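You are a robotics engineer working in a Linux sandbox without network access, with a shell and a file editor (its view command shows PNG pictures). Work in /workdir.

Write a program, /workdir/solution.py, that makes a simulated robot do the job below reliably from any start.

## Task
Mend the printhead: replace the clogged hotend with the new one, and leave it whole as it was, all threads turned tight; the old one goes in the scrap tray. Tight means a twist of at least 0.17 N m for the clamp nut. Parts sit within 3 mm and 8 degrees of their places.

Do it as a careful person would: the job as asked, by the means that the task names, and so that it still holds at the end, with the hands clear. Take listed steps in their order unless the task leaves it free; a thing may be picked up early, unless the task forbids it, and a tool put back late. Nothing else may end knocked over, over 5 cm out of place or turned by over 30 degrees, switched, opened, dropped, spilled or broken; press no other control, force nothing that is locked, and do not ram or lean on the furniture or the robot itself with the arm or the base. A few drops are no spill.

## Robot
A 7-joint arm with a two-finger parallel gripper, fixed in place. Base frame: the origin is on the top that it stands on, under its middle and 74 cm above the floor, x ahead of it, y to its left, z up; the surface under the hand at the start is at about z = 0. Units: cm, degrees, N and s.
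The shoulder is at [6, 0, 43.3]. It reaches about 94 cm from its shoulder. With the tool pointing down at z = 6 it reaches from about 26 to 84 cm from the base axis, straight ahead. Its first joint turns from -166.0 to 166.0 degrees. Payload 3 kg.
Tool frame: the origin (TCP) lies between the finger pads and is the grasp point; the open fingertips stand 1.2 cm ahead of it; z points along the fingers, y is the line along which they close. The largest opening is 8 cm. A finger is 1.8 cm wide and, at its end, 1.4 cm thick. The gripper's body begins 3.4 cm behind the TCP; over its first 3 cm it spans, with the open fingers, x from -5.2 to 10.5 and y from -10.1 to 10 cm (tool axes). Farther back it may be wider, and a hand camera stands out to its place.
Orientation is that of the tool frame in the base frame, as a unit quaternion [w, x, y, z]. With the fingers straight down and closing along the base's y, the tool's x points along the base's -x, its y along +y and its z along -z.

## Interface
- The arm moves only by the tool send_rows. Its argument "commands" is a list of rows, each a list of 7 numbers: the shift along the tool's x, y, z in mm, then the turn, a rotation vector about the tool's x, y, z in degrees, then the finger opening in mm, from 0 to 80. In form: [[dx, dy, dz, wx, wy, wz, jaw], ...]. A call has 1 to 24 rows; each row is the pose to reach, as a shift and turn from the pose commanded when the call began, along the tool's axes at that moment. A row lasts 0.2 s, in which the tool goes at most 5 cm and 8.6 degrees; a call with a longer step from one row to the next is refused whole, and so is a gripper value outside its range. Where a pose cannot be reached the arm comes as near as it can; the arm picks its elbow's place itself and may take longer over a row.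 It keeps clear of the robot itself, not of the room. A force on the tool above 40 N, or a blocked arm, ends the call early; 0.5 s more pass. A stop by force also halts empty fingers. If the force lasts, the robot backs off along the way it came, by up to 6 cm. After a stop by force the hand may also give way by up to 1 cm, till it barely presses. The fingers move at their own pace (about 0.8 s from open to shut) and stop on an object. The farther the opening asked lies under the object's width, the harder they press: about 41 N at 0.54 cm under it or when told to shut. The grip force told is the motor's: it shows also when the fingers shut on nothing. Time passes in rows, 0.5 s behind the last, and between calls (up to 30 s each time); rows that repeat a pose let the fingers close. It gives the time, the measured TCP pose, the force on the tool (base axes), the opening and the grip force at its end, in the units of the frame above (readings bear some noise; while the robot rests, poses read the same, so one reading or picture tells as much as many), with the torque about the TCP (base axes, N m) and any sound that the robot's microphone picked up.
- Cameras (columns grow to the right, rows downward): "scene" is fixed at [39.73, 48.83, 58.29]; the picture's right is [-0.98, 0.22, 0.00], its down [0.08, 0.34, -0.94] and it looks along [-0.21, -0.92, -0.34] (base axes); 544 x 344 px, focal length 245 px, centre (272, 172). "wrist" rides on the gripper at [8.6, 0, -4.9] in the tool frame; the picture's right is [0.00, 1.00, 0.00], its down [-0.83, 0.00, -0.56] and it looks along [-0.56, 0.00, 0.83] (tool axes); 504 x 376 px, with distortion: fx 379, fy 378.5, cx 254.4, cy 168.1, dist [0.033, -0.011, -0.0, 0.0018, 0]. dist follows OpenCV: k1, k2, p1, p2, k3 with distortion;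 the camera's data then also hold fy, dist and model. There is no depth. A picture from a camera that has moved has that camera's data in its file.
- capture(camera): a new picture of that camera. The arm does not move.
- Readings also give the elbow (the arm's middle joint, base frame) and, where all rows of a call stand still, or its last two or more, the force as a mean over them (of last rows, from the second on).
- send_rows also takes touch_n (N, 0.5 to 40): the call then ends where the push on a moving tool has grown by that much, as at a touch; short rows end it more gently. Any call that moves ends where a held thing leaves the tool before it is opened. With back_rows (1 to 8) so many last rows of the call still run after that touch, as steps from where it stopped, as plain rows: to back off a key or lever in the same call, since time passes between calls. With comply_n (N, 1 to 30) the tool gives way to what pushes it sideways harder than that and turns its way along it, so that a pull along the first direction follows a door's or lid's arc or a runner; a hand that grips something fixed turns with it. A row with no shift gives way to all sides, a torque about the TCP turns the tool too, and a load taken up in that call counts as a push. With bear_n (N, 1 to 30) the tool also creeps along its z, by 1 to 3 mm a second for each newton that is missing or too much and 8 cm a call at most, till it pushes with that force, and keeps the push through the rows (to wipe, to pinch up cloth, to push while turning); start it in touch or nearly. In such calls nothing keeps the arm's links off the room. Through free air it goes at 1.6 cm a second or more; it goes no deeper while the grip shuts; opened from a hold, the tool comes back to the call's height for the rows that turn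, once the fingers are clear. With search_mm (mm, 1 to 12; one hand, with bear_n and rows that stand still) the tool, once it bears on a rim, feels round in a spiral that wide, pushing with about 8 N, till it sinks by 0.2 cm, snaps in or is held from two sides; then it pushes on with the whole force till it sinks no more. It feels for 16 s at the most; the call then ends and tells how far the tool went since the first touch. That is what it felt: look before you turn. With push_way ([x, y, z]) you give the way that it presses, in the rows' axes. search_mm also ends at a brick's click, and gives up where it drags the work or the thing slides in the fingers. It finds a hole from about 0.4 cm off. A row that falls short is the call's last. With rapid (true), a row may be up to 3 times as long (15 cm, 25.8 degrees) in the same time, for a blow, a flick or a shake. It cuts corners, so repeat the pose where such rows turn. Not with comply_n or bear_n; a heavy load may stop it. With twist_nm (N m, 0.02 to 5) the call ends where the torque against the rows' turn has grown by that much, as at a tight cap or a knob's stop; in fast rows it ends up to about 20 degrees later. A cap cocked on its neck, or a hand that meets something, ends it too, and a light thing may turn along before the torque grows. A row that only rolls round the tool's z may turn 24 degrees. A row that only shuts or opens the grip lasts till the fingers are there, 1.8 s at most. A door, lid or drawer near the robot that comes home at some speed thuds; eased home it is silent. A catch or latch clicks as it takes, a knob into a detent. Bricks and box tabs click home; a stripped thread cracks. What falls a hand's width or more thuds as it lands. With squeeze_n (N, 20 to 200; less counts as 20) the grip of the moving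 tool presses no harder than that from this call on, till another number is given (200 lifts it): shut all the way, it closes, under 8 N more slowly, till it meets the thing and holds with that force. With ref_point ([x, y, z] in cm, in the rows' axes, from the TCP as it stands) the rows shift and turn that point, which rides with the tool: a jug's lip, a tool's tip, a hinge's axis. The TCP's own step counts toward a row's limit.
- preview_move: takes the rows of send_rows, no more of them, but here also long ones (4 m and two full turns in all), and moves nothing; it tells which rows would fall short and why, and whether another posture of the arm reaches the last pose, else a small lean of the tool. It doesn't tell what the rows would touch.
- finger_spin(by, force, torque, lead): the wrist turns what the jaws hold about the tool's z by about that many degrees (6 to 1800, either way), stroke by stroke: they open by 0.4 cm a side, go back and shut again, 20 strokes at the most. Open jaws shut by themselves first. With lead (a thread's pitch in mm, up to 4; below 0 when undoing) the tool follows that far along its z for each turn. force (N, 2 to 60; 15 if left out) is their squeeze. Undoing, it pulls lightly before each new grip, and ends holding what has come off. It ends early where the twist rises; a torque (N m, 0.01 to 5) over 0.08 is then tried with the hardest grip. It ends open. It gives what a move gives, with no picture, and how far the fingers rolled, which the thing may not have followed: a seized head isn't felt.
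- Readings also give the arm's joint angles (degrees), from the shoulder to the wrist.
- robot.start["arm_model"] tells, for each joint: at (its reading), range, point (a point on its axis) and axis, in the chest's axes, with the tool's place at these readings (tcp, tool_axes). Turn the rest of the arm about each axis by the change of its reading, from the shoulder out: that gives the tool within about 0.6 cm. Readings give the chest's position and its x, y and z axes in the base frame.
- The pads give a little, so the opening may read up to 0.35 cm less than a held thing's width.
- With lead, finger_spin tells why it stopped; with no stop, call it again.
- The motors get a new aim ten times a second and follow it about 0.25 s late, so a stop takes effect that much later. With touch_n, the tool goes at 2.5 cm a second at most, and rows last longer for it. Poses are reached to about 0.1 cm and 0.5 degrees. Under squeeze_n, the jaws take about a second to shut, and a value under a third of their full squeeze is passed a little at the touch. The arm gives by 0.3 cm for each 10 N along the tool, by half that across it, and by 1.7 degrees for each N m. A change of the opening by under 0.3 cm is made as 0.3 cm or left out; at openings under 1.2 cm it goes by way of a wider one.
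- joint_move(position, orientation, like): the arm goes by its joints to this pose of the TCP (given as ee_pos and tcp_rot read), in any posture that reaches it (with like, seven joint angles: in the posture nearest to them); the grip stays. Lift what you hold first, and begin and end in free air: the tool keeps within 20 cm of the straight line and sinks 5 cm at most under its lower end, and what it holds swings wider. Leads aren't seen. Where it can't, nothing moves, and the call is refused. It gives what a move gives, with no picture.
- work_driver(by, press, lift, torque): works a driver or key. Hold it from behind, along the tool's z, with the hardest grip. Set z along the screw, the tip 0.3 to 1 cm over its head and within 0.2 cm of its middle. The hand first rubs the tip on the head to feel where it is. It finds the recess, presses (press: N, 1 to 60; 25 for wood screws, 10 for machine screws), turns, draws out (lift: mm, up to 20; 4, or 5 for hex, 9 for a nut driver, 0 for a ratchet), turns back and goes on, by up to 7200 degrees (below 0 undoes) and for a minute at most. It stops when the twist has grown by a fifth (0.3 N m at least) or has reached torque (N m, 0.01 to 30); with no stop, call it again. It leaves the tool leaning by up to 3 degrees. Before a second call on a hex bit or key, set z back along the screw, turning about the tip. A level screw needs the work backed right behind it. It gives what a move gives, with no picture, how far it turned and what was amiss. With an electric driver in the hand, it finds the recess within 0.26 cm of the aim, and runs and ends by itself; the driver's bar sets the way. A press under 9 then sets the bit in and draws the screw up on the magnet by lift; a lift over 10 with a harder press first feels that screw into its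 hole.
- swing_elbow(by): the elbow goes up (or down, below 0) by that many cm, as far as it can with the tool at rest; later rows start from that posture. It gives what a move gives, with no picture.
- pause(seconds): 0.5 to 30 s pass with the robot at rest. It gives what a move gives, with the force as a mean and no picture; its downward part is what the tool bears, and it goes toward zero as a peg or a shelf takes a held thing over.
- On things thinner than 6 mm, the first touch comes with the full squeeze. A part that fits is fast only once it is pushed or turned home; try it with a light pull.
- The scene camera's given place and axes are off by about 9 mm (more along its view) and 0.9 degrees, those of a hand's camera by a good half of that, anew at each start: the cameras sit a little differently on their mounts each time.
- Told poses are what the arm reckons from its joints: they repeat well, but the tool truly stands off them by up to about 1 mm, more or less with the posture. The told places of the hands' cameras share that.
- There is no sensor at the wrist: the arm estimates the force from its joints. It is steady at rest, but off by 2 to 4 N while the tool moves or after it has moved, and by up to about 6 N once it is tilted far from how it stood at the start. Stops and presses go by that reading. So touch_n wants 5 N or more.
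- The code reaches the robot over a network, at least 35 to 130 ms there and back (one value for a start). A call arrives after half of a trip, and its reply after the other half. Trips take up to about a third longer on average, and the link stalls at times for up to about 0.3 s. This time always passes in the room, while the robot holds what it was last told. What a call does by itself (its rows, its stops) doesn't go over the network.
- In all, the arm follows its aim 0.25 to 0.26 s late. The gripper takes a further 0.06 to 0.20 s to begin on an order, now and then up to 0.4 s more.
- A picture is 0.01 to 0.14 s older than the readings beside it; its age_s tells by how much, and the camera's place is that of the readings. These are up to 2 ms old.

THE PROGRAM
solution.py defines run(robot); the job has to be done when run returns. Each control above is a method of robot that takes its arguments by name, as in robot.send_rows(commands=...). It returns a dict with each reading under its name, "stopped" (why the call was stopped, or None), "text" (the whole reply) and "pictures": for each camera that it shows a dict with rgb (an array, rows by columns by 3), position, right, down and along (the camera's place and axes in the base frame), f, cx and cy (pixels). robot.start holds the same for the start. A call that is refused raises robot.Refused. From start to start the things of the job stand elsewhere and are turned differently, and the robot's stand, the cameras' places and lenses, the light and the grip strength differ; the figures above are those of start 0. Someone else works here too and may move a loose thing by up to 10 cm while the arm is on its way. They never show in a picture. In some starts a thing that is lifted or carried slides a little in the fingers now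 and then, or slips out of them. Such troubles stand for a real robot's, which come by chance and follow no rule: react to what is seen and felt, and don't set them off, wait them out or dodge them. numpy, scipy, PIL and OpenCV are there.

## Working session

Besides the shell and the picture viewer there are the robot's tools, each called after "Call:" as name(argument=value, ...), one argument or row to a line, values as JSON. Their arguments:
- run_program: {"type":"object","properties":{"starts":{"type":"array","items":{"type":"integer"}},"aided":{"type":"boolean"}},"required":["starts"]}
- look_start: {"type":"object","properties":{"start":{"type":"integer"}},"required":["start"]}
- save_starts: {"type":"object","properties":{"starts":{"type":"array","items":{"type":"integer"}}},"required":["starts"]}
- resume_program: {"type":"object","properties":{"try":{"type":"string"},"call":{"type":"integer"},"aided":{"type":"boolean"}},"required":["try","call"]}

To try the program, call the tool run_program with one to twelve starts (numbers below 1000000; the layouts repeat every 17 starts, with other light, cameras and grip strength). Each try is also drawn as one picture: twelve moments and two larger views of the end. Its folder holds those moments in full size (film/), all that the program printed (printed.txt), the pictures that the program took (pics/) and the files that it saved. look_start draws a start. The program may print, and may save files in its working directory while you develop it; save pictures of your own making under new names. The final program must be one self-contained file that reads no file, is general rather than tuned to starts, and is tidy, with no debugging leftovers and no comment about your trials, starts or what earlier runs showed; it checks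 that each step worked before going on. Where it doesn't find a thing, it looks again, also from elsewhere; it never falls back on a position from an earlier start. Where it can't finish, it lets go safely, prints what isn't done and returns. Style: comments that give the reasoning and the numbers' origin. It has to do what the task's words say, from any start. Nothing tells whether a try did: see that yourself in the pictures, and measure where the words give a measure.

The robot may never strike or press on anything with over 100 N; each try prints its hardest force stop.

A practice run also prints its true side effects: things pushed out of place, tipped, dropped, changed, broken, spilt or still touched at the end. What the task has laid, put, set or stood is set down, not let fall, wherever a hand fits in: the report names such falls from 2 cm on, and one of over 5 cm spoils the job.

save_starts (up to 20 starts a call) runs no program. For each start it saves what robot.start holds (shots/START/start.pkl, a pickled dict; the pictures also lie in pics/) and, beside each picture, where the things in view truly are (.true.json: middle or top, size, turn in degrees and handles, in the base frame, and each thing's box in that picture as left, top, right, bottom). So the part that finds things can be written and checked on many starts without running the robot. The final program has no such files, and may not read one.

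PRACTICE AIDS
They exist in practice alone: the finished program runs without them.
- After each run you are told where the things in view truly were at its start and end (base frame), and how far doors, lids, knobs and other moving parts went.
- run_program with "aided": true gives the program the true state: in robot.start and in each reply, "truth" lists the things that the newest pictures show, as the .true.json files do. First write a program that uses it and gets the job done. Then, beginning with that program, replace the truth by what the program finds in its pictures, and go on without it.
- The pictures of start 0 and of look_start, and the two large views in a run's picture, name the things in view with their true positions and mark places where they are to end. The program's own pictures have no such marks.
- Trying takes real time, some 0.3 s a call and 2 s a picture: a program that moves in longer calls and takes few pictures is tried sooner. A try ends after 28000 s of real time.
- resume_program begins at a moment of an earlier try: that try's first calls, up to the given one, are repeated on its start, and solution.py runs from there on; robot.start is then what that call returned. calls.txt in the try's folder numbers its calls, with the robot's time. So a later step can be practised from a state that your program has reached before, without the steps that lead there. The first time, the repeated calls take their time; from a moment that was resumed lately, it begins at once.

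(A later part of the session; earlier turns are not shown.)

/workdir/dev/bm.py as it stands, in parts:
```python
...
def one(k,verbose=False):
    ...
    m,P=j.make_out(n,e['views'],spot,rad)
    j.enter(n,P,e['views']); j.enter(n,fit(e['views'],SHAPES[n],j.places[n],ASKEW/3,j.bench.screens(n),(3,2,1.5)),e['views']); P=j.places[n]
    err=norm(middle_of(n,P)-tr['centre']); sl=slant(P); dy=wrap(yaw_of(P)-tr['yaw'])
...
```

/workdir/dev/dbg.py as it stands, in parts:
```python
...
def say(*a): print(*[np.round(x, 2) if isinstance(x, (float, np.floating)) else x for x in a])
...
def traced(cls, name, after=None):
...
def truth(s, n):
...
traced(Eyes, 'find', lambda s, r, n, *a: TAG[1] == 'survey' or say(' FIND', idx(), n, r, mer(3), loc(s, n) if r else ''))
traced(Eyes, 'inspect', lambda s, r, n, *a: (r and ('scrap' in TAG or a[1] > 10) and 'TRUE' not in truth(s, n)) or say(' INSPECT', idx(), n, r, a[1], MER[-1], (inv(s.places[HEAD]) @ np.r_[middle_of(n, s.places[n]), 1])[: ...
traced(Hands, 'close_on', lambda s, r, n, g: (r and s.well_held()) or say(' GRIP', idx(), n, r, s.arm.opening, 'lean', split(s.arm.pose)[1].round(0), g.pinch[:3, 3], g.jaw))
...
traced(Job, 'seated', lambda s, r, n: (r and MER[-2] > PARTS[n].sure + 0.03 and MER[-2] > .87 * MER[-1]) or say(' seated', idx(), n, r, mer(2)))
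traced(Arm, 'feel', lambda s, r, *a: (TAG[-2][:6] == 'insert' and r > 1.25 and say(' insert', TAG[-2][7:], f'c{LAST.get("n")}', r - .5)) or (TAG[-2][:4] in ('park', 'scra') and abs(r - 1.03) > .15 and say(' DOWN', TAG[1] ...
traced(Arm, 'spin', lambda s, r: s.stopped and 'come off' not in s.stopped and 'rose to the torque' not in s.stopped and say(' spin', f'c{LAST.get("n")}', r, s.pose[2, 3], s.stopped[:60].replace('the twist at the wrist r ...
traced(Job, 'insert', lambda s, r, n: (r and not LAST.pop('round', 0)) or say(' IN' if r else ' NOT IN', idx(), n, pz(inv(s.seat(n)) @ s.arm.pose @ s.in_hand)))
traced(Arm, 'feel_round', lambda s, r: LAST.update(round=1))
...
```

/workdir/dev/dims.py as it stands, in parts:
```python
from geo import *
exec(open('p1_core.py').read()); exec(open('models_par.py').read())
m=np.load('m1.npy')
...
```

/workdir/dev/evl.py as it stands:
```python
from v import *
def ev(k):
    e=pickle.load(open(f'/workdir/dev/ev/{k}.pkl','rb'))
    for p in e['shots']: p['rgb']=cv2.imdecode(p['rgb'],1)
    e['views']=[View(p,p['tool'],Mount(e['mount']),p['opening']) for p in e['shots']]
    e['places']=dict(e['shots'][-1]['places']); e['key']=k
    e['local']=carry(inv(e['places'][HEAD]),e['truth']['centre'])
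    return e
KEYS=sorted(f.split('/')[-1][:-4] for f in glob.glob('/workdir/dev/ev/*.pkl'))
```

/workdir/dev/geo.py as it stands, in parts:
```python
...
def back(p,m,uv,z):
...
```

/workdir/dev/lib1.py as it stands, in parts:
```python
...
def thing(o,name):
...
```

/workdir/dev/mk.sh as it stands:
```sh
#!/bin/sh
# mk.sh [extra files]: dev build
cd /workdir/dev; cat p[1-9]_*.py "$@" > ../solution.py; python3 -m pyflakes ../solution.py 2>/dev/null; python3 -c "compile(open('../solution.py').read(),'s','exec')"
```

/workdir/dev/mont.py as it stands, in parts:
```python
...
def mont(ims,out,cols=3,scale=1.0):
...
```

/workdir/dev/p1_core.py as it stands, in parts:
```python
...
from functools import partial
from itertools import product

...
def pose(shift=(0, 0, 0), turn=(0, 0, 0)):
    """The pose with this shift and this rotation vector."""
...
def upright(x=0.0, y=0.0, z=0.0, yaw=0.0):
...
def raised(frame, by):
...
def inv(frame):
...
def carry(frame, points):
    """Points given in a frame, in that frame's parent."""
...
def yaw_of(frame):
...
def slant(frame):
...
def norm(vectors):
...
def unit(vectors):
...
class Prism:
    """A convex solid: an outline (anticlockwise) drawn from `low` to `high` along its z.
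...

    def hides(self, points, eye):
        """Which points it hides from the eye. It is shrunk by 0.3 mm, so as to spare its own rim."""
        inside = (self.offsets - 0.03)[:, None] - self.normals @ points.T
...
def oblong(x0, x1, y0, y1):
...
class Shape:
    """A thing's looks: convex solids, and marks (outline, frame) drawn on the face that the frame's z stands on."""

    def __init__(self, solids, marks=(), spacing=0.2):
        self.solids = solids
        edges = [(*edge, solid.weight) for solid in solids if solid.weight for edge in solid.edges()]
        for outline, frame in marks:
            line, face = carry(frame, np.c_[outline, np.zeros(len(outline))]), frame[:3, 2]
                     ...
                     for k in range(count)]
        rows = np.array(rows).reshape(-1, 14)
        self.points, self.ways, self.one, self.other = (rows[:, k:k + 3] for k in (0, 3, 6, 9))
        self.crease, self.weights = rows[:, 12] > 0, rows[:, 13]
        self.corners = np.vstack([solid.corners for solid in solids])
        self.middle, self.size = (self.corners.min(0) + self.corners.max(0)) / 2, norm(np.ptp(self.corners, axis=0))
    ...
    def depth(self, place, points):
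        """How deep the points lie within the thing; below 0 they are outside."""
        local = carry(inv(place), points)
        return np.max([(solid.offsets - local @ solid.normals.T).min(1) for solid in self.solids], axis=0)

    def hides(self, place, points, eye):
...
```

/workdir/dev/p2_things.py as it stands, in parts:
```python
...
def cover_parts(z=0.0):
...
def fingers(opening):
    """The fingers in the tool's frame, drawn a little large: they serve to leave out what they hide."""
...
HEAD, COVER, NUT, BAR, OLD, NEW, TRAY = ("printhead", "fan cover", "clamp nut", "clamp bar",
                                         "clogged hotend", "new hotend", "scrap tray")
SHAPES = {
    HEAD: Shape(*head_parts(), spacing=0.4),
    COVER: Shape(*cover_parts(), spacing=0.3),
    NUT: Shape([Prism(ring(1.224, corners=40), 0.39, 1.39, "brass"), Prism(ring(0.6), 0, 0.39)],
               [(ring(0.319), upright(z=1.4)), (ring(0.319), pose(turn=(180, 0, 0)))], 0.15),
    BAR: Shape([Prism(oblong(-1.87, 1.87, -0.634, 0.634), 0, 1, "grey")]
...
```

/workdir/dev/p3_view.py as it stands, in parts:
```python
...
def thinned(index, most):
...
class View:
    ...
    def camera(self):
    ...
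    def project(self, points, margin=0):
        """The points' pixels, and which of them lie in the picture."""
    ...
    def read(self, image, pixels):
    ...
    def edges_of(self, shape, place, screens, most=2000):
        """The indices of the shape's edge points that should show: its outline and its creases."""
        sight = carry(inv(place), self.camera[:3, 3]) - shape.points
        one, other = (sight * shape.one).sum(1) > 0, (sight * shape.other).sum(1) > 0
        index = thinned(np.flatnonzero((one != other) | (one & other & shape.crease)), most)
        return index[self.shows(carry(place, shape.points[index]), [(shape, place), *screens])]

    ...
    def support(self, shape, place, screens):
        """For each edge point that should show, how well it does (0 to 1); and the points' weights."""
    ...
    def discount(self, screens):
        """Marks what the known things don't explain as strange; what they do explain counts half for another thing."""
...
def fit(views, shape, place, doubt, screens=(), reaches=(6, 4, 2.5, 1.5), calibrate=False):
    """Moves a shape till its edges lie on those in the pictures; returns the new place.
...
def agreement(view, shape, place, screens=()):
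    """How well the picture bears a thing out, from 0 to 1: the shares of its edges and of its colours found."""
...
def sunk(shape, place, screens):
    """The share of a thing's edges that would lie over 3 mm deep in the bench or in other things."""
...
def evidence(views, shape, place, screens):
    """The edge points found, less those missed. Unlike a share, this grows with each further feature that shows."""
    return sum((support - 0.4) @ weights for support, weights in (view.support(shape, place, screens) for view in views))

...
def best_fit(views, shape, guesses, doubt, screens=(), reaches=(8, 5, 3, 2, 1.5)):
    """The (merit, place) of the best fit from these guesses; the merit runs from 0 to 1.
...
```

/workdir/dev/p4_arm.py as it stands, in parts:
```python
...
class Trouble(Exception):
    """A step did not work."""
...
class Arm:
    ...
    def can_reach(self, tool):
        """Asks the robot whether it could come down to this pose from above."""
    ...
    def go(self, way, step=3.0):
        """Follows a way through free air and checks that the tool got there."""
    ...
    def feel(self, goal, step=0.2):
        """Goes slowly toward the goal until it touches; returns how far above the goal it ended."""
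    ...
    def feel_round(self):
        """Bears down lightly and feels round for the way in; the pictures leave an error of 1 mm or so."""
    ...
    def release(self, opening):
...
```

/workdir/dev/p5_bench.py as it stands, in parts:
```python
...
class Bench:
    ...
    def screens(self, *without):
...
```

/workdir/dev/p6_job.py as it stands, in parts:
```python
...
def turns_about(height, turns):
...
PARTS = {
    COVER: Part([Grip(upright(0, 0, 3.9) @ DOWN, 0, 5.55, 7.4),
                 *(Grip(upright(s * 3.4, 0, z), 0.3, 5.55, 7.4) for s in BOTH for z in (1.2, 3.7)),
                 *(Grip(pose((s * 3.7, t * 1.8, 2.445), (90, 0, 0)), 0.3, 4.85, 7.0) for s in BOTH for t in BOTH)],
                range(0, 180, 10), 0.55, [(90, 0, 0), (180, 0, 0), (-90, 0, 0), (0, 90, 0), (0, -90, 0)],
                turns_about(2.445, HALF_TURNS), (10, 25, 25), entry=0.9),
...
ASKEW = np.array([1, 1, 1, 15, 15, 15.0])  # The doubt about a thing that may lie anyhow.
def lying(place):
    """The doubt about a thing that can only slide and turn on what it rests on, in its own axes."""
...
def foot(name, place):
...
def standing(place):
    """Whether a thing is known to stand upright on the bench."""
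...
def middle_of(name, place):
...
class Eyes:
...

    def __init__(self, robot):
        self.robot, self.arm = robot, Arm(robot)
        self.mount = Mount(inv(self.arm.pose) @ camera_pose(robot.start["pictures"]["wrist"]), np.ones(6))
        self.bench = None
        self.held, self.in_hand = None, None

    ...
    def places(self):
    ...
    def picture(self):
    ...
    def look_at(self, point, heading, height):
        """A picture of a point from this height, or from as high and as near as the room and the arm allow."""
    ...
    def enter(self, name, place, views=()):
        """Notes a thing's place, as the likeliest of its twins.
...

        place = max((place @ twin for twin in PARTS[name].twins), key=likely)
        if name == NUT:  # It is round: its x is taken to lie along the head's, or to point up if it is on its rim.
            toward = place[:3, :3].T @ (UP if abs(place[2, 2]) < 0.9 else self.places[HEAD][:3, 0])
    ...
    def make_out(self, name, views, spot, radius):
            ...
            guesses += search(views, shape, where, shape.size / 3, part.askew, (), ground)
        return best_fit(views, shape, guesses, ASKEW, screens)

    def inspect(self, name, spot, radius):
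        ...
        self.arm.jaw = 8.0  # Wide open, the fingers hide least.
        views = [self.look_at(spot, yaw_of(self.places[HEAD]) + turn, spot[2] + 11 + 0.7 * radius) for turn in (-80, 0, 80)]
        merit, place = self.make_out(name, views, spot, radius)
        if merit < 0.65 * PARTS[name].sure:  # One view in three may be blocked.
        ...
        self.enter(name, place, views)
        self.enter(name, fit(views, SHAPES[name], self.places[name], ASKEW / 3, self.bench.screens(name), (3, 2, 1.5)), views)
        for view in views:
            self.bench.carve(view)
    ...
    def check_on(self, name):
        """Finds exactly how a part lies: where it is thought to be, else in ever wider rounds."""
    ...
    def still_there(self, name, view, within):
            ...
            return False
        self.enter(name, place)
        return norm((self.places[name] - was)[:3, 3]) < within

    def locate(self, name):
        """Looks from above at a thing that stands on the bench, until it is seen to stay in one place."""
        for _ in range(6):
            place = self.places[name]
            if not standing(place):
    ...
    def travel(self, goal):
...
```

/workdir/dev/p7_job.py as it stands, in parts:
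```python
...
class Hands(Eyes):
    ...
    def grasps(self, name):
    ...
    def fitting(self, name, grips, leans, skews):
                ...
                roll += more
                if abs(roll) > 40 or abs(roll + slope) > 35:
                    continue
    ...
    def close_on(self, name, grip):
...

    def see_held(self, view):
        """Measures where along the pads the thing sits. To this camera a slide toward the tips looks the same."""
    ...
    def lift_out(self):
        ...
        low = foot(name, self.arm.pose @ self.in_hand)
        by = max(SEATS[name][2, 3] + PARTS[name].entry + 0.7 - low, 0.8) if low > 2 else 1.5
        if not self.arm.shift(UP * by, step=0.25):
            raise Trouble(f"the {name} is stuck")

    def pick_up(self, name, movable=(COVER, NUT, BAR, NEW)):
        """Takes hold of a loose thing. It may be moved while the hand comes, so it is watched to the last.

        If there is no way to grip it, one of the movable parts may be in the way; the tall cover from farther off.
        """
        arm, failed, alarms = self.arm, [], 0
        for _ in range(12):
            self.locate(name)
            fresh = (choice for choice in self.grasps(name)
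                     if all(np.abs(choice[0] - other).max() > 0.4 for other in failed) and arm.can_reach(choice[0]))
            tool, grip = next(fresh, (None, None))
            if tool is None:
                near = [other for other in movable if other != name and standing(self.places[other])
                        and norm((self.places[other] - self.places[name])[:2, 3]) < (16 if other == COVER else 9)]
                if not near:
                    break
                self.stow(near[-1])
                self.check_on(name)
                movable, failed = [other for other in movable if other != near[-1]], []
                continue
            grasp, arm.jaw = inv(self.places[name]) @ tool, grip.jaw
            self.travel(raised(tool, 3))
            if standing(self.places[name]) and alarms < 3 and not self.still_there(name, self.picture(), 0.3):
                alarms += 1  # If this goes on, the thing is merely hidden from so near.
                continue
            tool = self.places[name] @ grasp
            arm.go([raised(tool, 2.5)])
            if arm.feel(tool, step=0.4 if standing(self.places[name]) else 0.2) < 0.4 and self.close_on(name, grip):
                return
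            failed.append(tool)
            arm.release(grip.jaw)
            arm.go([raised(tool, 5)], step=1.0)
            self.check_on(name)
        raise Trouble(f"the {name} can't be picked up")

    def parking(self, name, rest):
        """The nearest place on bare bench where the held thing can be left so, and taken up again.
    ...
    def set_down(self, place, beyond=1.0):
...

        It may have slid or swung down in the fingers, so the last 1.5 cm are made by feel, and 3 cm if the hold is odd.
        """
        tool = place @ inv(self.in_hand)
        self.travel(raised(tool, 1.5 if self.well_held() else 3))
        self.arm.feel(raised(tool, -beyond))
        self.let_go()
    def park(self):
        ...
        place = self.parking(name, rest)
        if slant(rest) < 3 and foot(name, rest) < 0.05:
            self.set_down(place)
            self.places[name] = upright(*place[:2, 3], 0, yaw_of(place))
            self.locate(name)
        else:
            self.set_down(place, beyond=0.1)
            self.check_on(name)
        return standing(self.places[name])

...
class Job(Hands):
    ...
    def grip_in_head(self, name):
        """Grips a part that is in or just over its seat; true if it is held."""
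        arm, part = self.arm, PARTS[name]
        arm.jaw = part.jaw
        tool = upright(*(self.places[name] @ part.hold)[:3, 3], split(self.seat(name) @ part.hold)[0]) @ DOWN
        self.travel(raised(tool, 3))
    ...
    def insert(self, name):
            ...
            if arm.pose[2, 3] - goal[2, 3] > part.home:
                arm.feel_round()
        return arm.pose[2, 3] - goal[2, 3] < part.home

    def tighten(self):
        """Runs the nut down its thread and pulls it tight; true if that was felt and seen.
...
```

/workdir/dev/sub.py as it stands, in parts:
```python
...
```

View /workdir/pics/m.png

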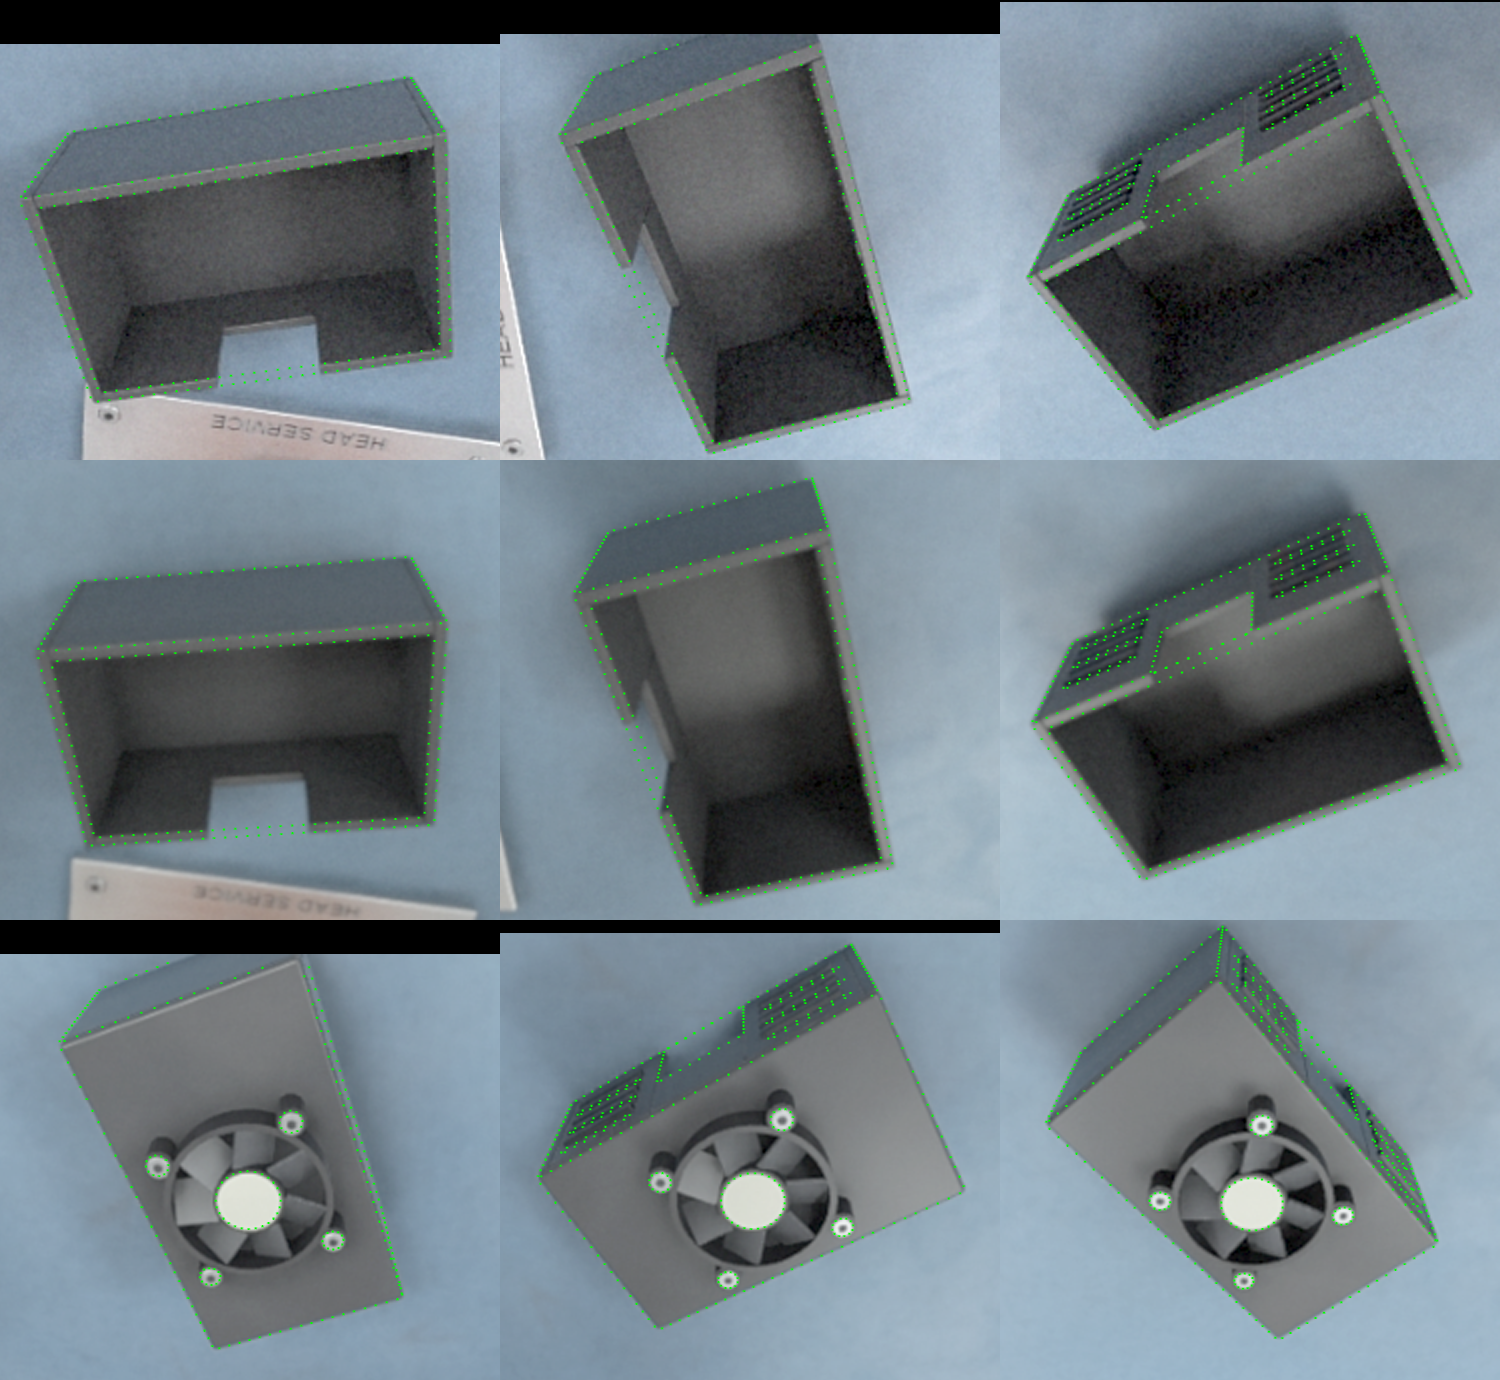

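```bash
cd /workdir/dev && cat > /tmp/t.py <<'EOF'
import sys; sys.path.insert(0,'/workdir/dev')
from evl import *
sh=SHAPES[COVER]; P_=sh.points
front=np.abs(P_[:,1]+2.76)<0.01; 
grp={'vent':front&(np.abs(P_[:,0])>1.9)&(np.abs(P_[:,0])<4.1)&(P_[:,2]>1.3)&(P_[:,2]<4.2),'notch':front&(np.abs(P_[:,0])<1.35)&(P_[:,2]>0.05)&(P_[:,2]<2.7),'sill':(P_[:,1]<-2.4)&(np.abs(P_[:,0])<1.3)&(P_[:,2]<0.05)}
for k in KEYS:
    e=pickle.load(open(f'/workdir/dev/ev/{k}.pkl','rb')); tr=e['truth']
    if e['name']!=COVER or e['wide'] or 10<tr['tilt']<170: continue
    e=ev(k); scr=[(SHAPES[m],T) for m,T in e['places'].items() if m!=COVER]
    T=upright(*tr['centre'],tr['yaw'])@pose(turn=(tr['tilt'],0,0))@pose(-sh.middle)
    P=fit(e['views'],sh,T,ASKEW/3,scr,(5,3,2,1.5)); out=[]
    for Q in (P,P@upright(yaw=180)):
        acc={g:[] for g in grp}
        for v in e['views']:
            idx=v.edges_of(sh,Q,scr); s,_=v.support(sh,Q,scr)
            if len(s)==len(idx):
                for g in grp: acc[g]+=list(s[grp[g][idx]])
        out.append(' '.join(f'{g} {np.mean(a) if a else 0:.2f}x{len(a)}' for g,a in acc.items()))
    print(k,tr['tilt'],' | '.join(out))
EOF
python3 /tmp/t.py
```

```text
026_103_057 0 vent 0.44x192 notch 0.77x54 sill 0.11x36 | vent 0.02x96 notch 0.01x27 sill 0.56x18
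026_104_064 0 vent 0.64x184 notch 0.77x54 sill 0.10x36 | vent 0.03x93 notch 0.06x27 sill 0.90x18
028_100_054 180 vent 0.65x96 notch 0.75x27 sill 0.06x63 | vent 0.01x96 notch 0.00x27 sill 0.86x63
028_102_058 0 vent 0.33x96 notch 0.77x27 sill 0.00x18 | vent 0.05x96 notch 0.05x27 sill 0.51x18
028_103_065 0 vent 0.32x192 notch 0.55x54 sill 0.18x36 | vent 0.83x92 notch 0.72x27 sill 0.56x18
028_104_012 180 vent 0.65x96 notch 0.81x27 sill 0.02x63 | vent 0.46x191 notch 0.46x54 sill 0.90x72
028_104_061 0 vent 0.74x188 notch 0.60x54 sill 0.07x36 | vent 0.02x96 notch 0.02x27 sill 0.77x18
028_110_013 0 vent 0.34x63 notch 0.69x27 sill 0.11x18 | vent 0.00x96 notch 0.00x27 sill 0.21x18
028_111_012 180 vent 0.37x96 notch 0.69x27 sill 0.02x63 | vent 0.29x192 notch 0.25x54 sill 0.68x72
028_111_015 180 vent 0.44x96 notch 0.68x27 sill 0.03x63 | vent 0.00x96 notch 0.00x27 sill 0.69x63
028_111_033 180 vent 0.50x96 notch 0.69x27 sill 0.09x63 | vent 0.00x96 notch 0.00x27 sill 0.75x63
```

```bash
cd /workdir/dev && cat > /tmp/e.py <<'EOF'
import sys; sys.path.insert(0,'/workdir/dev')
from sub import sub
sub('p1_core.py','''    """A thing's looks: convex solids, and marks (outline, frame) drawn on the face that the frame's z stands on."""

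    def __init__(self, solids, marks=(), spacing=0.2):''','''    """A thing's looks: convex solids, and marks (outline, frame) drawn on the face that the frame's z stands on.

    Edges are kept as points, `spacing` apart; there are none within a `gap`, which is a solid too.
    """

    def __init__(self, solids, marks=(), spacing=0.2, gap=None):''')
sub('p1_core.py','''        rows = np.array(rows).reshape(-1, 14)
''','''        rows = np.array(rows).reshape(-1, 14)
        if gap:
            rows = rows[gap.depth(rows[:, :3]) < 0]
''')
sub('p1_core.py','''        local = carry(inv(place), points)
        return np.max([(solid.offsets - local @ solid.normals.T).min(1) for solid in self.solids], axis=0)
''','''        local = carry(inv(place), points)
        return np.max([solid.depth(local) for solid in self.solids], axis=0)
''')
sub('p1_core.py','''        """How deep the points lie within the thing; below 0 they are outside."""
''','')
sub('p1_core.py','''    def hides(self, points, eye):
        """Which points it hides from the eye. It is''','''    def depth(self, points):
        """How deep the points lie within it; below 0 they are outside."""
        return (self.offsets - points @ self.normals.T).min(1)

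    def hides(self, points, eye):
        """Which points it hides from the eye. It is''')
sub('p2_things.py','Shape(*cover_parts(), spacing=0.3),','Shape(*cover_parts(), spacing=0.3, gap=Prism(oblong(-1.3, 1.3, -3, -2), -0.1, 0.1)),  # The notch is open.')
sub('p3_view.py','''        sight = carry(inv(place), self.camera[:3, 3]) - shape.points
        one, other = (sight * shape.one).sum(1) > 0, (sight * shape.other).sum(1) > 0
        index = thinned(np.flatnonzero((one != other) | (one & other & shape.crease)), most)
''','''        sight = unit(carry(inv(place), self.camera[:3, 3]) - shape.points)
        one, other = (sight * shape.one).sum(1), (sight * shape.other).sum(1)
        # Marks on a face that is seen edge-on would merely borrow the outline.
        index = thinned(np.flatnonzero((one * other < 0) | (shape.crease & (one + other > 0.3))), most)
''')
sub('p3_view.py','return sum((support - 0.4) @ weights','return sum((support - 0.3) @ weights')
sub('p6_job.py','''        return best_fit(views, shape, guesses, ASKEW, screens)
''','''        _, place = best_fit(views, shape, guesses, ASKEW, screens)
        # A quarter or half turn changes the outline little, so the search may have mistaken one for the other.
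        turns = turns_about(shape.middle[2], [*(90 * np.eye(3)[:2]), *(-90 * np.eye(3)[:2])]) + [np.eye(4)]
        return best_fit(views, shape, [place @ turn @ twin for turn in turns for twin in part.twins], ASKEW, screens)
''')
EOF
python3 /tmp/e.py; python3 bm.py 026_100_013 026_100_016 026_102_020 026_106_01* 026_111_013 028_100_054 028_101_020 028_103_065 028_105_027 028_111_01* 028_104_012
```

```text
026_100_013 clamp nut wide BAD m 0.63 err 0.18 tilt 10/180 dy -15 [-1.2  3.   2.9] 13s
026_100_016 clamp nut  BAD m 0.59 err 0.16 tilt 18/180 dy -16 [-1.2  3.   2.9] 13s
026_102_020 clogged hotend  OK m 0.33 err 0.11 tilt 16/90 dy 8 [-27.8   2.2   1.5] 11s
026_106_013 clamp nut wide BAD m 0.39 err 0.87 tilt 111/122 dy 59 [12.8 -6.4  1.4] 13s
026_106_017 clamp nut  BAD m 0.36 err 0.66 tilt 72/122 dy -142 [12.8 -6.4  1.4] 15s
026_111_013 clamp nut wide OK m 0.63 err 0.22 tilt 7/0 dy 15 [ 9.8 -2.   0.7] 13s
028_100_054 fan cover  OK m 0.82 err 0.10 tilt 180/180 dy -1 [  2.9 -14.4   2.9] 9s
028_101_020 clogged hotend  BAD m 0.46 err 0.52 tilt 11/90 dy 3 [-27.    1.9   1.5] 17s
028_103_065 fan cover  OK m 0.83 err 0.10 tilt 0/0 dy 0 [  4.2 -24.8   2.9] 9s
028_104_012 fan cover  OK m 0.86 err 0.10 tilt 180/180 dy 0 [  3.2 -18.2   2.9] 14s
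028_105_027 clamp bar wide BAD m 0.53 err 0.22 tilt 66/0 dy 0 [-11.4   0.3   0.5] 25s
028_111_012 fan cover  OK m 0.76 err 0.14 tilt 180/180 dy 1 [  2.4 -15.4   2.9] 15s
028_111_015 fan cover  OK m 0.78 err 0.15 tilt 180/180 dy 0 [  2.5 -15.6   2.9] 9s
7 13 mean time 13.575969237547655
```

```bash
cd /workdir/dev && cat > show.py <<'EOF'
"""show.py key...: the benchmark's result (from /tmp/bm.pkl) drawn into the event's pictures"""
from evl import *
R={r[0]:r for r in pickle.load(open('/tmp/bm.pkl','rb'))}; ims=[]
for k in sys.argv[1:]:
    e=ev(k); sh=SHAPES[e['name']]; P=R[k][-1]; sc=3 if e['name']!=COVER else 1.5
    for p,v in zip(e['shots'],e['views']):
        im=overlay(p,v,[(sh,P)],sc); c=(v.project(np.array(e['truth']['centre']))[0]*sc).astype(int)
        cv2.circle(im,tuple(c),3,(255,0,255),-1)
        ims.append(np.pad(im,((250,250),(250,250),(0,0)))[max(c[1]+80,0):c[1]+420,max(c[0]+30,0):c[0]+470])
mont(ims,'/workdir/pics/m.png',3)
EOF
python3 show.py 026_100_016 026_106_017 028_101_020
```

```text
(no output)
```

View /workdir/pics/m.png

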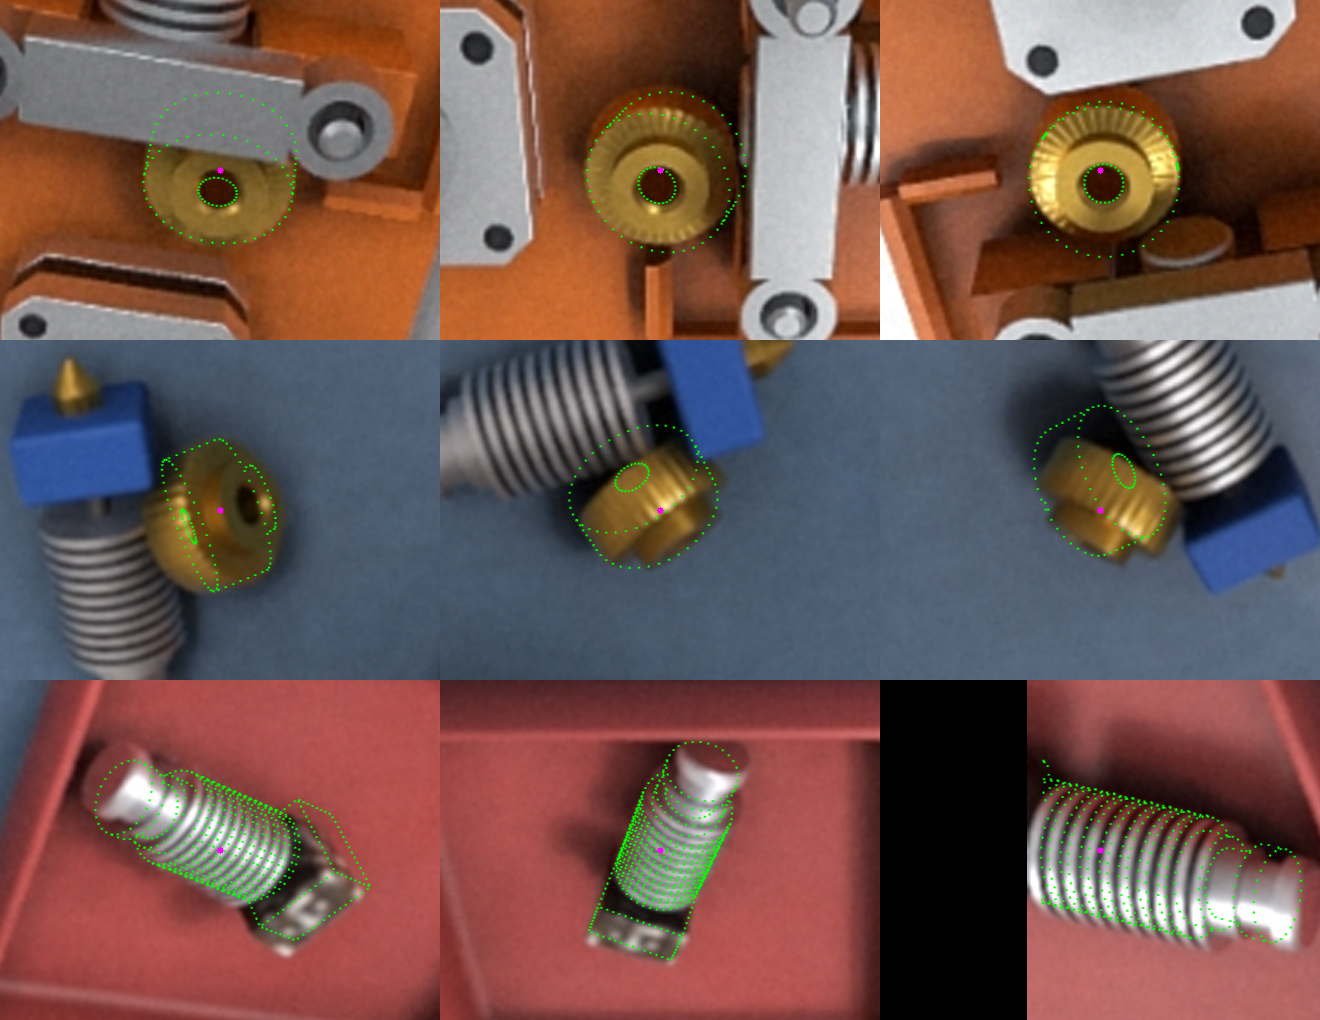

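```bash
cd /workdir/dev && cat > /tmp/t.py <<'EOF'
import sys; sys.path.insert(0,'/workdir/dev')
from evl import *
R={r[0]:r for r in pickle.load(open('/tmp/bm.pkl','rb'))}
sh=SHAPES[NUT]
for k in ('026_100_016','026_100_013'):
    e=ev(k); tr=e['truth']; scr=[(SHAPES[m],T) for m,T in e['places'].items() if m!=NUT]
    for v in e['views']: v.discount(scr)
    T=upright(*tr['centre'],tr['yaw'])@pose(turn=(tr['tilt'],0,0))@pose(-sh.middle)
    for P in (T,fit(e['views'],sh,T,ASKEW/3,scr,(3,2,1.5)),best_fit(e['views'],sh,[T],ASKEW,scr)[1],R[k][-1]):
        print(k,middle_of(NUT,P)-tr['centre'],round(slant(P)),[np.round(agreement(v,sh,P,scr),2) for v in e['views']],round(evidence(e['views'],sh,P,scr)),round(sunk(sh,P,scr),2))
EOF
python3 /tmp/t.py
```

```text
026_100_016 [0. 0. 0.] 180 [array([0.51, 0.98]), array([0.54, 0.61]), array([0.46, 0.65])] 81 0.0
026_100_016 [-0.02 -0.01 -0.06] 177 [array([0.52, 0.94]), array([0.64, 0.59]), array([0.61, 0.6 ])] 119 0.0
026_100_016 [-0.01  0.   -0.08] 176 [array([0.53, 0.96]), array([0.63, 0.59]), array([0.62, 0.62])] 114 0.0
026_100_016 [-0.02  0.14 -0.07] 18 [array([0.74, 0.84]), array([0.63, 0.57]), array([0.81, 0.82])] 113 0.0
026_100_013 [0. 0. 0.] 180 [array([0.59, 0.9 ]), array([0.61, 0.63]), array([0.66, 0.63])] 126 0.0
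026_100_013 [ 0.01  0.02 -0.06] 175 [array([0.62, 0.9 ]), array([0.7 , 0.61]), array([0.69, 0.62])] 140 0.0
026_100_013 [ 0.03  0.03 -0.06] 172 [array([0.58, 0.96]), array([0.7, 0.6]), array([0.69, 0.62])] 134 0.0
026_100_013 [-0.05  0.08 -0.15] 10 [array([0.86, 0.83]), array([0.76, 0.64]), array([0.8 , 0.69])] 133 0.0
```

```bash
cd /workdir/dev && cat > /tmp/e.py <<'EOF'
import sys; sys.path.insert(0,'/workdir/dev')
from sub import sub
sub('p6_job.py','''        place = max((place @ twin for twin in PARTS[name].twins), key=likely)
''','''        place = max((fit(views, SHAPES[name], place @ twin, ASKEW / 2, screens, (4, 3, 2, 1.5)) if views else place @ twin
                     for twin in PARTS[name].twins), key=likely)
''')
sub('p6_job.py','''        self.enter(name, fit(views, SHAPES[name], self.places[name], ASKEW / 3, self.bench.screens(name), (3, 2, 1.5)), views)
''','')
sub('bm.py',''' j.enter(n,fit(e['views'],SHAPES[n],j.places[n],ASKEW/3,j.bench.screens(n),(3,2,1.5)),e['views']);''','')
sub('p6_job.py','''        views = [self.look_at(spot, yaw_of(self.places[HEAD]) + turn, spot[2] + 11 + 0.7 * radius) for turn in (-80, 0, 80)]
''','''        heading = yaw_of(self.places[HEAD]) + next(self.variety)  # A second look is never the same as the first.
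        views = [self.look_at(spot, heading + turn, spot[2] + 11 + 0.7 * radius) for turn in (-80, 0, 80)]
''')
sub('p6_job.py','''        self.bench = None
''','''        self.bench, self.variety = None, cycle((0, 25, -25))
''')
sub('p1_core.py','from itertools import product','from itertools import cycle, product')
sub('p6_job.py','''        self.enter(name, place)
        return norm((self.places[name] - was)[:3, 3]) < within
''','''        self.enter(name, place)
        if name == TRAY:  # Shifted along two of its sides it still fits by halves, but its red is then out of place.
            expected = view.expected([*self.bench.screens(), *view.fingers])["red"]
            if np.where(expected, view.colours["bench"], view.colours["red"]).sum() > 0.06 * expected.sum():
                return False
        return norm((self.places[name] - was)[:3, 3]) < within
''')
sub('p7_job.py','abs(roll + slope) > 35:','abs(roll + slope) > 50:')
sub('p7_job.py','''    def __init__(self, robot):
        super().__init__(robot)
''','''    CARRY = 2.5  # How high a load goes over the bench: low for a fall, yet a slipping cover drops clear of the fingers.

    def __init__(self, robot):
        super().__init__(robot)
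''')
sub('p7_job.py','0.8) if low > 2 else 1.5\n','0.8) if low > 2 else self.CARRY\n')
sub('p7_job.py','''        It may have slid or swung down in the fingers, so the last 1.5 cm are made by feel, and 3 cm if the hold is odd.
        """
        tool = place @ inv(self.in_hand)
        self.travel(raised(tool, 1.5 if self.well_held() else 3))
''','''        It may have slid or swung down in the fingers, so all the way down is made by feel.
        """
        tool = place @ inv(self.in_hand)
        self.travel(raised(tool, self.CARRY))
''')
sub('p7_job.py','''        if slant(rest) < 3 and foot(name, rest) < 0.05:
            self.set_down(place)
            self.places[name] = upright(*place[:2, 3], 0, yaw_of(place))
            self.locate(name)
        else:
            self.set_down(place, beyond=0.1)
            self.check_on(name)
''','''        flat, sure = slant(rest) < 3 and foot(name, rest) < 0.05, self.first_hold is not None
        self.set_down(place, beyond=1.0 if flat else 0.1)
        if flat and sure:
            self.places[name] = upright(*place[:2, 3], 0, yaw_of(place))
            self.locate(name)
        else:
            self.check_on(name)
''')
sub('p7_job.py','''                arm.feel_round()
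        return''','''                arm.feel_round()
        if name == COVER and arm.pose[2, 3] - goal[2, 3] > 1.1:  # Its back wall has no notch, and stops 1.3 cm high.
            self.in_hand, self.first_hold = self.in_hand @ upright(yaw=180), self.in_hand
        return''')
s=open('p7_job.py').read()
a=s.index('    def pick_up('); b=s.index('    def parking(')
s=s[:a]+'''    def pick_up(self, name, movable=(COVER, NUT, BAR, NEW)):
        """Takes hold of a loose thing. It may be moved while the hand comes, so it is watched to the last.

        If it can't be gripped, one of the movable parts may be in the way; the tall cover from farther off.
        """
        arm, failed, alarms = self.arm, [], 0
        for _ in range(12):
            self.locate(name)
            fresh = (choice for choice in self.grasps(name)
                     if all(np.abs(choice[0] - other).max() > 0.4 for other in failed) and arm.can_reach(choice[0]))
            tool, grip = next(fresh, (None, None))
            near = [other for other in movable if other != name and standing(self.places[other])
                    and norm((self.places[other] - self.places[name])[:2, 3]) < (16 if other == COVER else 9)]
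            if near and (tool is None or len(failed) > 1):
                self.stow(near[-1])
                movable, failed = [other for other in movable if other != near[-1]], []
            elif tool is None:
                if failed[-1:] == [None]:
                    break
            else:
                grasp, arm.jaw = inv(self.places[name]) @ tool, grip.jaw
                with suppress(OutOfReach):
                    self.travel(raised(tool, 3))
                    if standing(self.places[name]) and alarms < 3 and not self.still_there(name, self.picture(), 0.3):
                        alarms += 1  # If this goes on, the thing is merely hidden from so near.
                        continue
                    if self.try_grip(name, self.places[name] @ grasp, grip):
                        return
                failed.append(tool)
            self.check_on(name)
        raise Trouble(f"the {name} can't be picked up")

'''.replace('''            elif tool is None:
                if failed[-1:] == [None]:
                    break
''','''            elif tool is None:
                misses += 1  # It may merely have been seen wrongly.
                if misses > 2:
                    break
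''').replace('arm, failed, alarms = self.arm, [], 0','arm, failed, alarms, misses = self.arm, [], 0, 0')+s[b:]
open('p7_job.py','w').write(s)
sub('p7_job.py','''    def see_held(self, view):''','''    def try_grip(self, name, tool, grip):
        """Comes down to this pose by feel and grips; true if the thing is held, else the hand is drawn back."""
        arm = self.arm
        arm.go([raised(tool, 2.5)])
        if arm.feel(tool, step=0.4 if slant(self.places[name]) < 3 else 0.2) < 0.4 and self.close_on(name, grip):
            return True
        arm.release(grip.jaw)
        arm.go([raised(tool, 5)], step=1.0)
        return False

    def see_held(self, view):''')
sub('p7_job.py','''        arm, part = self.arm, PARTS[name]
        arm.jaw = part.jaw
        tool = upright(''','''        part = PARTS[name]
        self.arm.jaw = part.jaw
        tool = upright(''')
sub('p7_job.py','''        arm.go([raised(tool, 2.5)])
        if arm.feel(tool, step=0.4) < 0.4 and self.close_on(name, part.grips[0]):
            return True
        arm.release(part.jaw)
        arm.go([raised(tool, 5)], step=1.0)
        self.check_on(name)
''','''        if self.try_grip(name, tool, part.grips[0]):
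            return True
        self.check_on(name)
''')
EOF
python3 /tmp/e.py; ./mk.sh; python3 bm.py 026_100_013 026_100_016 028_105_019 028_103_065 026_111_013 028_105_027
cat > /tmp/t.py <<'EOF'
import sys; sys.path.insert(0,'/workdir/dev')
from sim import *
for r in [f'028_start{n}' for n in (100,101,102,103,104,106,107,109,110)]+[f'026_start{n}' for n in (101,102,103,104,108,109)]:
    S=loadrun(r); out=[]
    for i,p in enumerate(S):
        if p['name'].endswith('scrap') or p['name'].endswith('locate:tras'):
            v=viewof(S,i); pl=dict(p['places']); scr=[(SHAPES[m],T) for m,T in pl.items() if m!=TRAY]
            for d in ((0,0),(1,0),(0,1),(-1,0),(0,-1),(3,0),(0,3),(-3,0),(0,-3)):
                m,P=best_fit([v],SHAPES[TRAY],[pl[TRAY]@upright(*d)],lying(np.eye(4))/2,scr)
                ex=v.expected(scr+[(SHAPES[TRAY],P)]+v.fingers)['red']
                out.append(f"{m:.2f}/{np.where(ex,v.colours['bench'],v.colours['red']).sum()/ex.sum():.3f}/{norm((P-pl[TRAY])[:2,3]):.1f}")
            break
    print(r[:3],r[-3:],*out)
EOF
python3 /tmp/t.py
```

```text
026_100_013 clamp nut wide BAD m 0.63 err 0.18 tilt 10/180 dy -15 [-1.2  3.   2.9] 12s
026_100_016 clamp nut  BAD m 0.59 err 0.18 tilt 17/180 dy -16 [-1.2  3.   2.9] 12s
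026_111_013 clamp nut wide OK m 0.63 err 0.23 tilt 8/0 dy 16 [ 9.8 -2.   0.7] 13s
028_103_065 fan cover  OK m 0.83 err 0.10 tilt 0/0 dy 0 [  4.2 -24.8   2.9] 8s
028_105_019 clamp nut  OK m 0.51 err 0.15 tilt 178/180 dy -142 [11.2  1.2  0.7] 11s
028_105_027 clamp bar wide BAD m 0.53 err 0.22 tilt 66/0 dy 0 [-11.4   0.3   0.5] 24s
3 6 mean time 13.60745394229889
028 100 0.81/0.014/0.3 0.40/0.072/1.1 0.43/0.031/0.4 0.28/0.093/1.0 0.80/0.014/0.3 0.50/0.164/2.8 0.32/0.425/3.2 0.23/0.442/3.1 0.52/0.042/1.8
028 101 0.95/0.036/0.4 0.95/0.036/0.4 0.95/0.036/0.4 0.63/0.161/0.7 0.05/0.214/0.9 0.71/0.137/2.8 0.06/0.616/3.0 0.39/0.638/3.0 0.05/0.555/3.2
028 102 0.82/0.063/0.4 0.42/0.248/0.8 0.32/0.197/1.0 0.51/0.174/1.2 0.73/0.071/0.2 0.29/0.770/3.0 0.36/0.310/2.1 0.60/0.392/3.3 0.35/0.428/2.2
028 103 0.93/0.028/0.4 0.93/0.028/0.4 0.08/0.151/0.9 0.72/0.056/0.2 0.08/0.190/1.0 0.68/0.076/2.9 0.03/0.603/3.0 0.44/0.511/3.0 0.08/0.502/3.0
028 104 0.91/0.040/0.1 0.91/0.041/0.2 0.23/0.162/1.2 0.87/0.040/0.5 0.02/0.203/1.0 0.72/0.074/3.2 0.00/0.424/3.0 0.51/0.456/2.9 0.00/0.518/3.0
028 106 0.91/0.032/0.2 0.79/0.039/1.0 0.91/0.032/0.2 0.60/0.107/1.0 0.07/0.194/1.0 0.77/0.068/2.3 0.00/0.590/3.0 0.40/0.439/3.0 0.15/0.498/3.4
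028 107 0.72/0.052/0.4 0.72/0.052/0.4 0.46/0.133/1.0 0.26/0.261/1.0 0.48/0.149/1.1 0.48/0.205/2.8 0.39/0.401/2.4 0.23/0.785/3.5 0.65/0.292/2.8
028 109 0.53/0.073/0.4 0.64/0.034/1.3 0.01/0.252/1.1 0.44/0.154/0.7 0.01/0.170/0.8 0.60/0.029/2.6 0.00/0.651/3.0 0.31/0.577/3.0 0.00/0.440/3.0
028 110 0.61/0.057/0.4 0.24/0.302/1.0 0.61/0.129/0.7 0.61/0.057/0.4 0.62/0.057/0.4 0.20/0.851/3.2 0.36/0.392/3.3 0.30/0.312/2.7 0.33/0.700/3.0
026 101 0.89/0.047/0.3 0.62/0.094/1.3 0.34/0.164/0.8 0.61/0.176/0.8 0.09/0.187/1.0 0.65/0.163/3.0 0.05/0.640/3.0 0.40/0.580/2.7 0.31/0.383/2.3
026 102 0.79/0.061/0.3 0.42/0.253/0.9 0.35/0.125/0.6 0.49/0.167/1.1 0.73/0.065/0.1 0.30/0.678/2.7 0.37/0.299/2.1 0.59/0.414/3.6 0.31/0.603/2.8
026 103 0.95/0.029/0.4 0.95/0.027/0.4 0.95/0.029/0.4 0.75/0.045/0.7 0.12/0.203/1.1 0.57/0.109/3.2 0.02/0.497/3.0 0.41/0.293/3.0 0.23/0.590/3.6
026 104 0.94/0.041/0.2 0.91/0.040/1.0 0.24/0.169/1.2 0.91/0.041/0.6 0.02/0.205/1.0 0.75/0.075/3.2 0.00/0.427/3.0 0.53/0.424/3.0 0.00/0.505/3.0
026 108 0.86/0.020/0.3 0.62/0.041/0.8 0.85/0.019/0.3 0.42/0.137/0.8 0.39/0.086/1.0 0.60/0.206/3.2 0.20/0.329/2.3 0.30/0.559/3.0 0.67/0.184/3.0
026 109 0.88/0.036/0.4 0.70/0.054/1.2 0.28/0.119/0.6 0.59/0.134/0.7 0.29/0.069/0.6 0.62/0.112/3.1 0.08/0.551/2.9 0.43/0.554/2.9 0.29/0.478/3.5
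```

```bash
cd /workdir/dev && cat > /tmp/e.py <<'EOF'
import sys; sys.path.insert(0,'/workdir/dev')
from sub import sub
sub('p6_job.py','> 0.06 * expected.sum()','> 0.1 * expected.sum()')
sub('p7_job.py','''        self.set_down(place)
        self.check_on(OLD)
''','''        self.set_down(place)
        self.locate(TRAY)
        self.check_on(OLD)
''')
sub('dbg.py',"(r and ('scrap' in TAG or a[1] > 10) and 'TRUE' not in truth(s, n))","(r and (('scrap' in TAG and s.in_tray()) or (a[1] > 10 and 'TRUE' not in truth(s, n))))")
sub('dbg.py',"traced(Job, 'insert', lambda s, r, n: (r and not LAST.pop('round', 0)) or","traced(Job, 'insert', lambda s, r, n: r or s.first_hold is None or not s.well_held() and n != COVER or")
sub('dbg.py',"r > 1.25 and say(' insert'","r > 1.7 and say(' insert'")
EOF
python3 /tmp/e.py; ./mk.sh dbg.py slip.py
```

```text
(no output)
```

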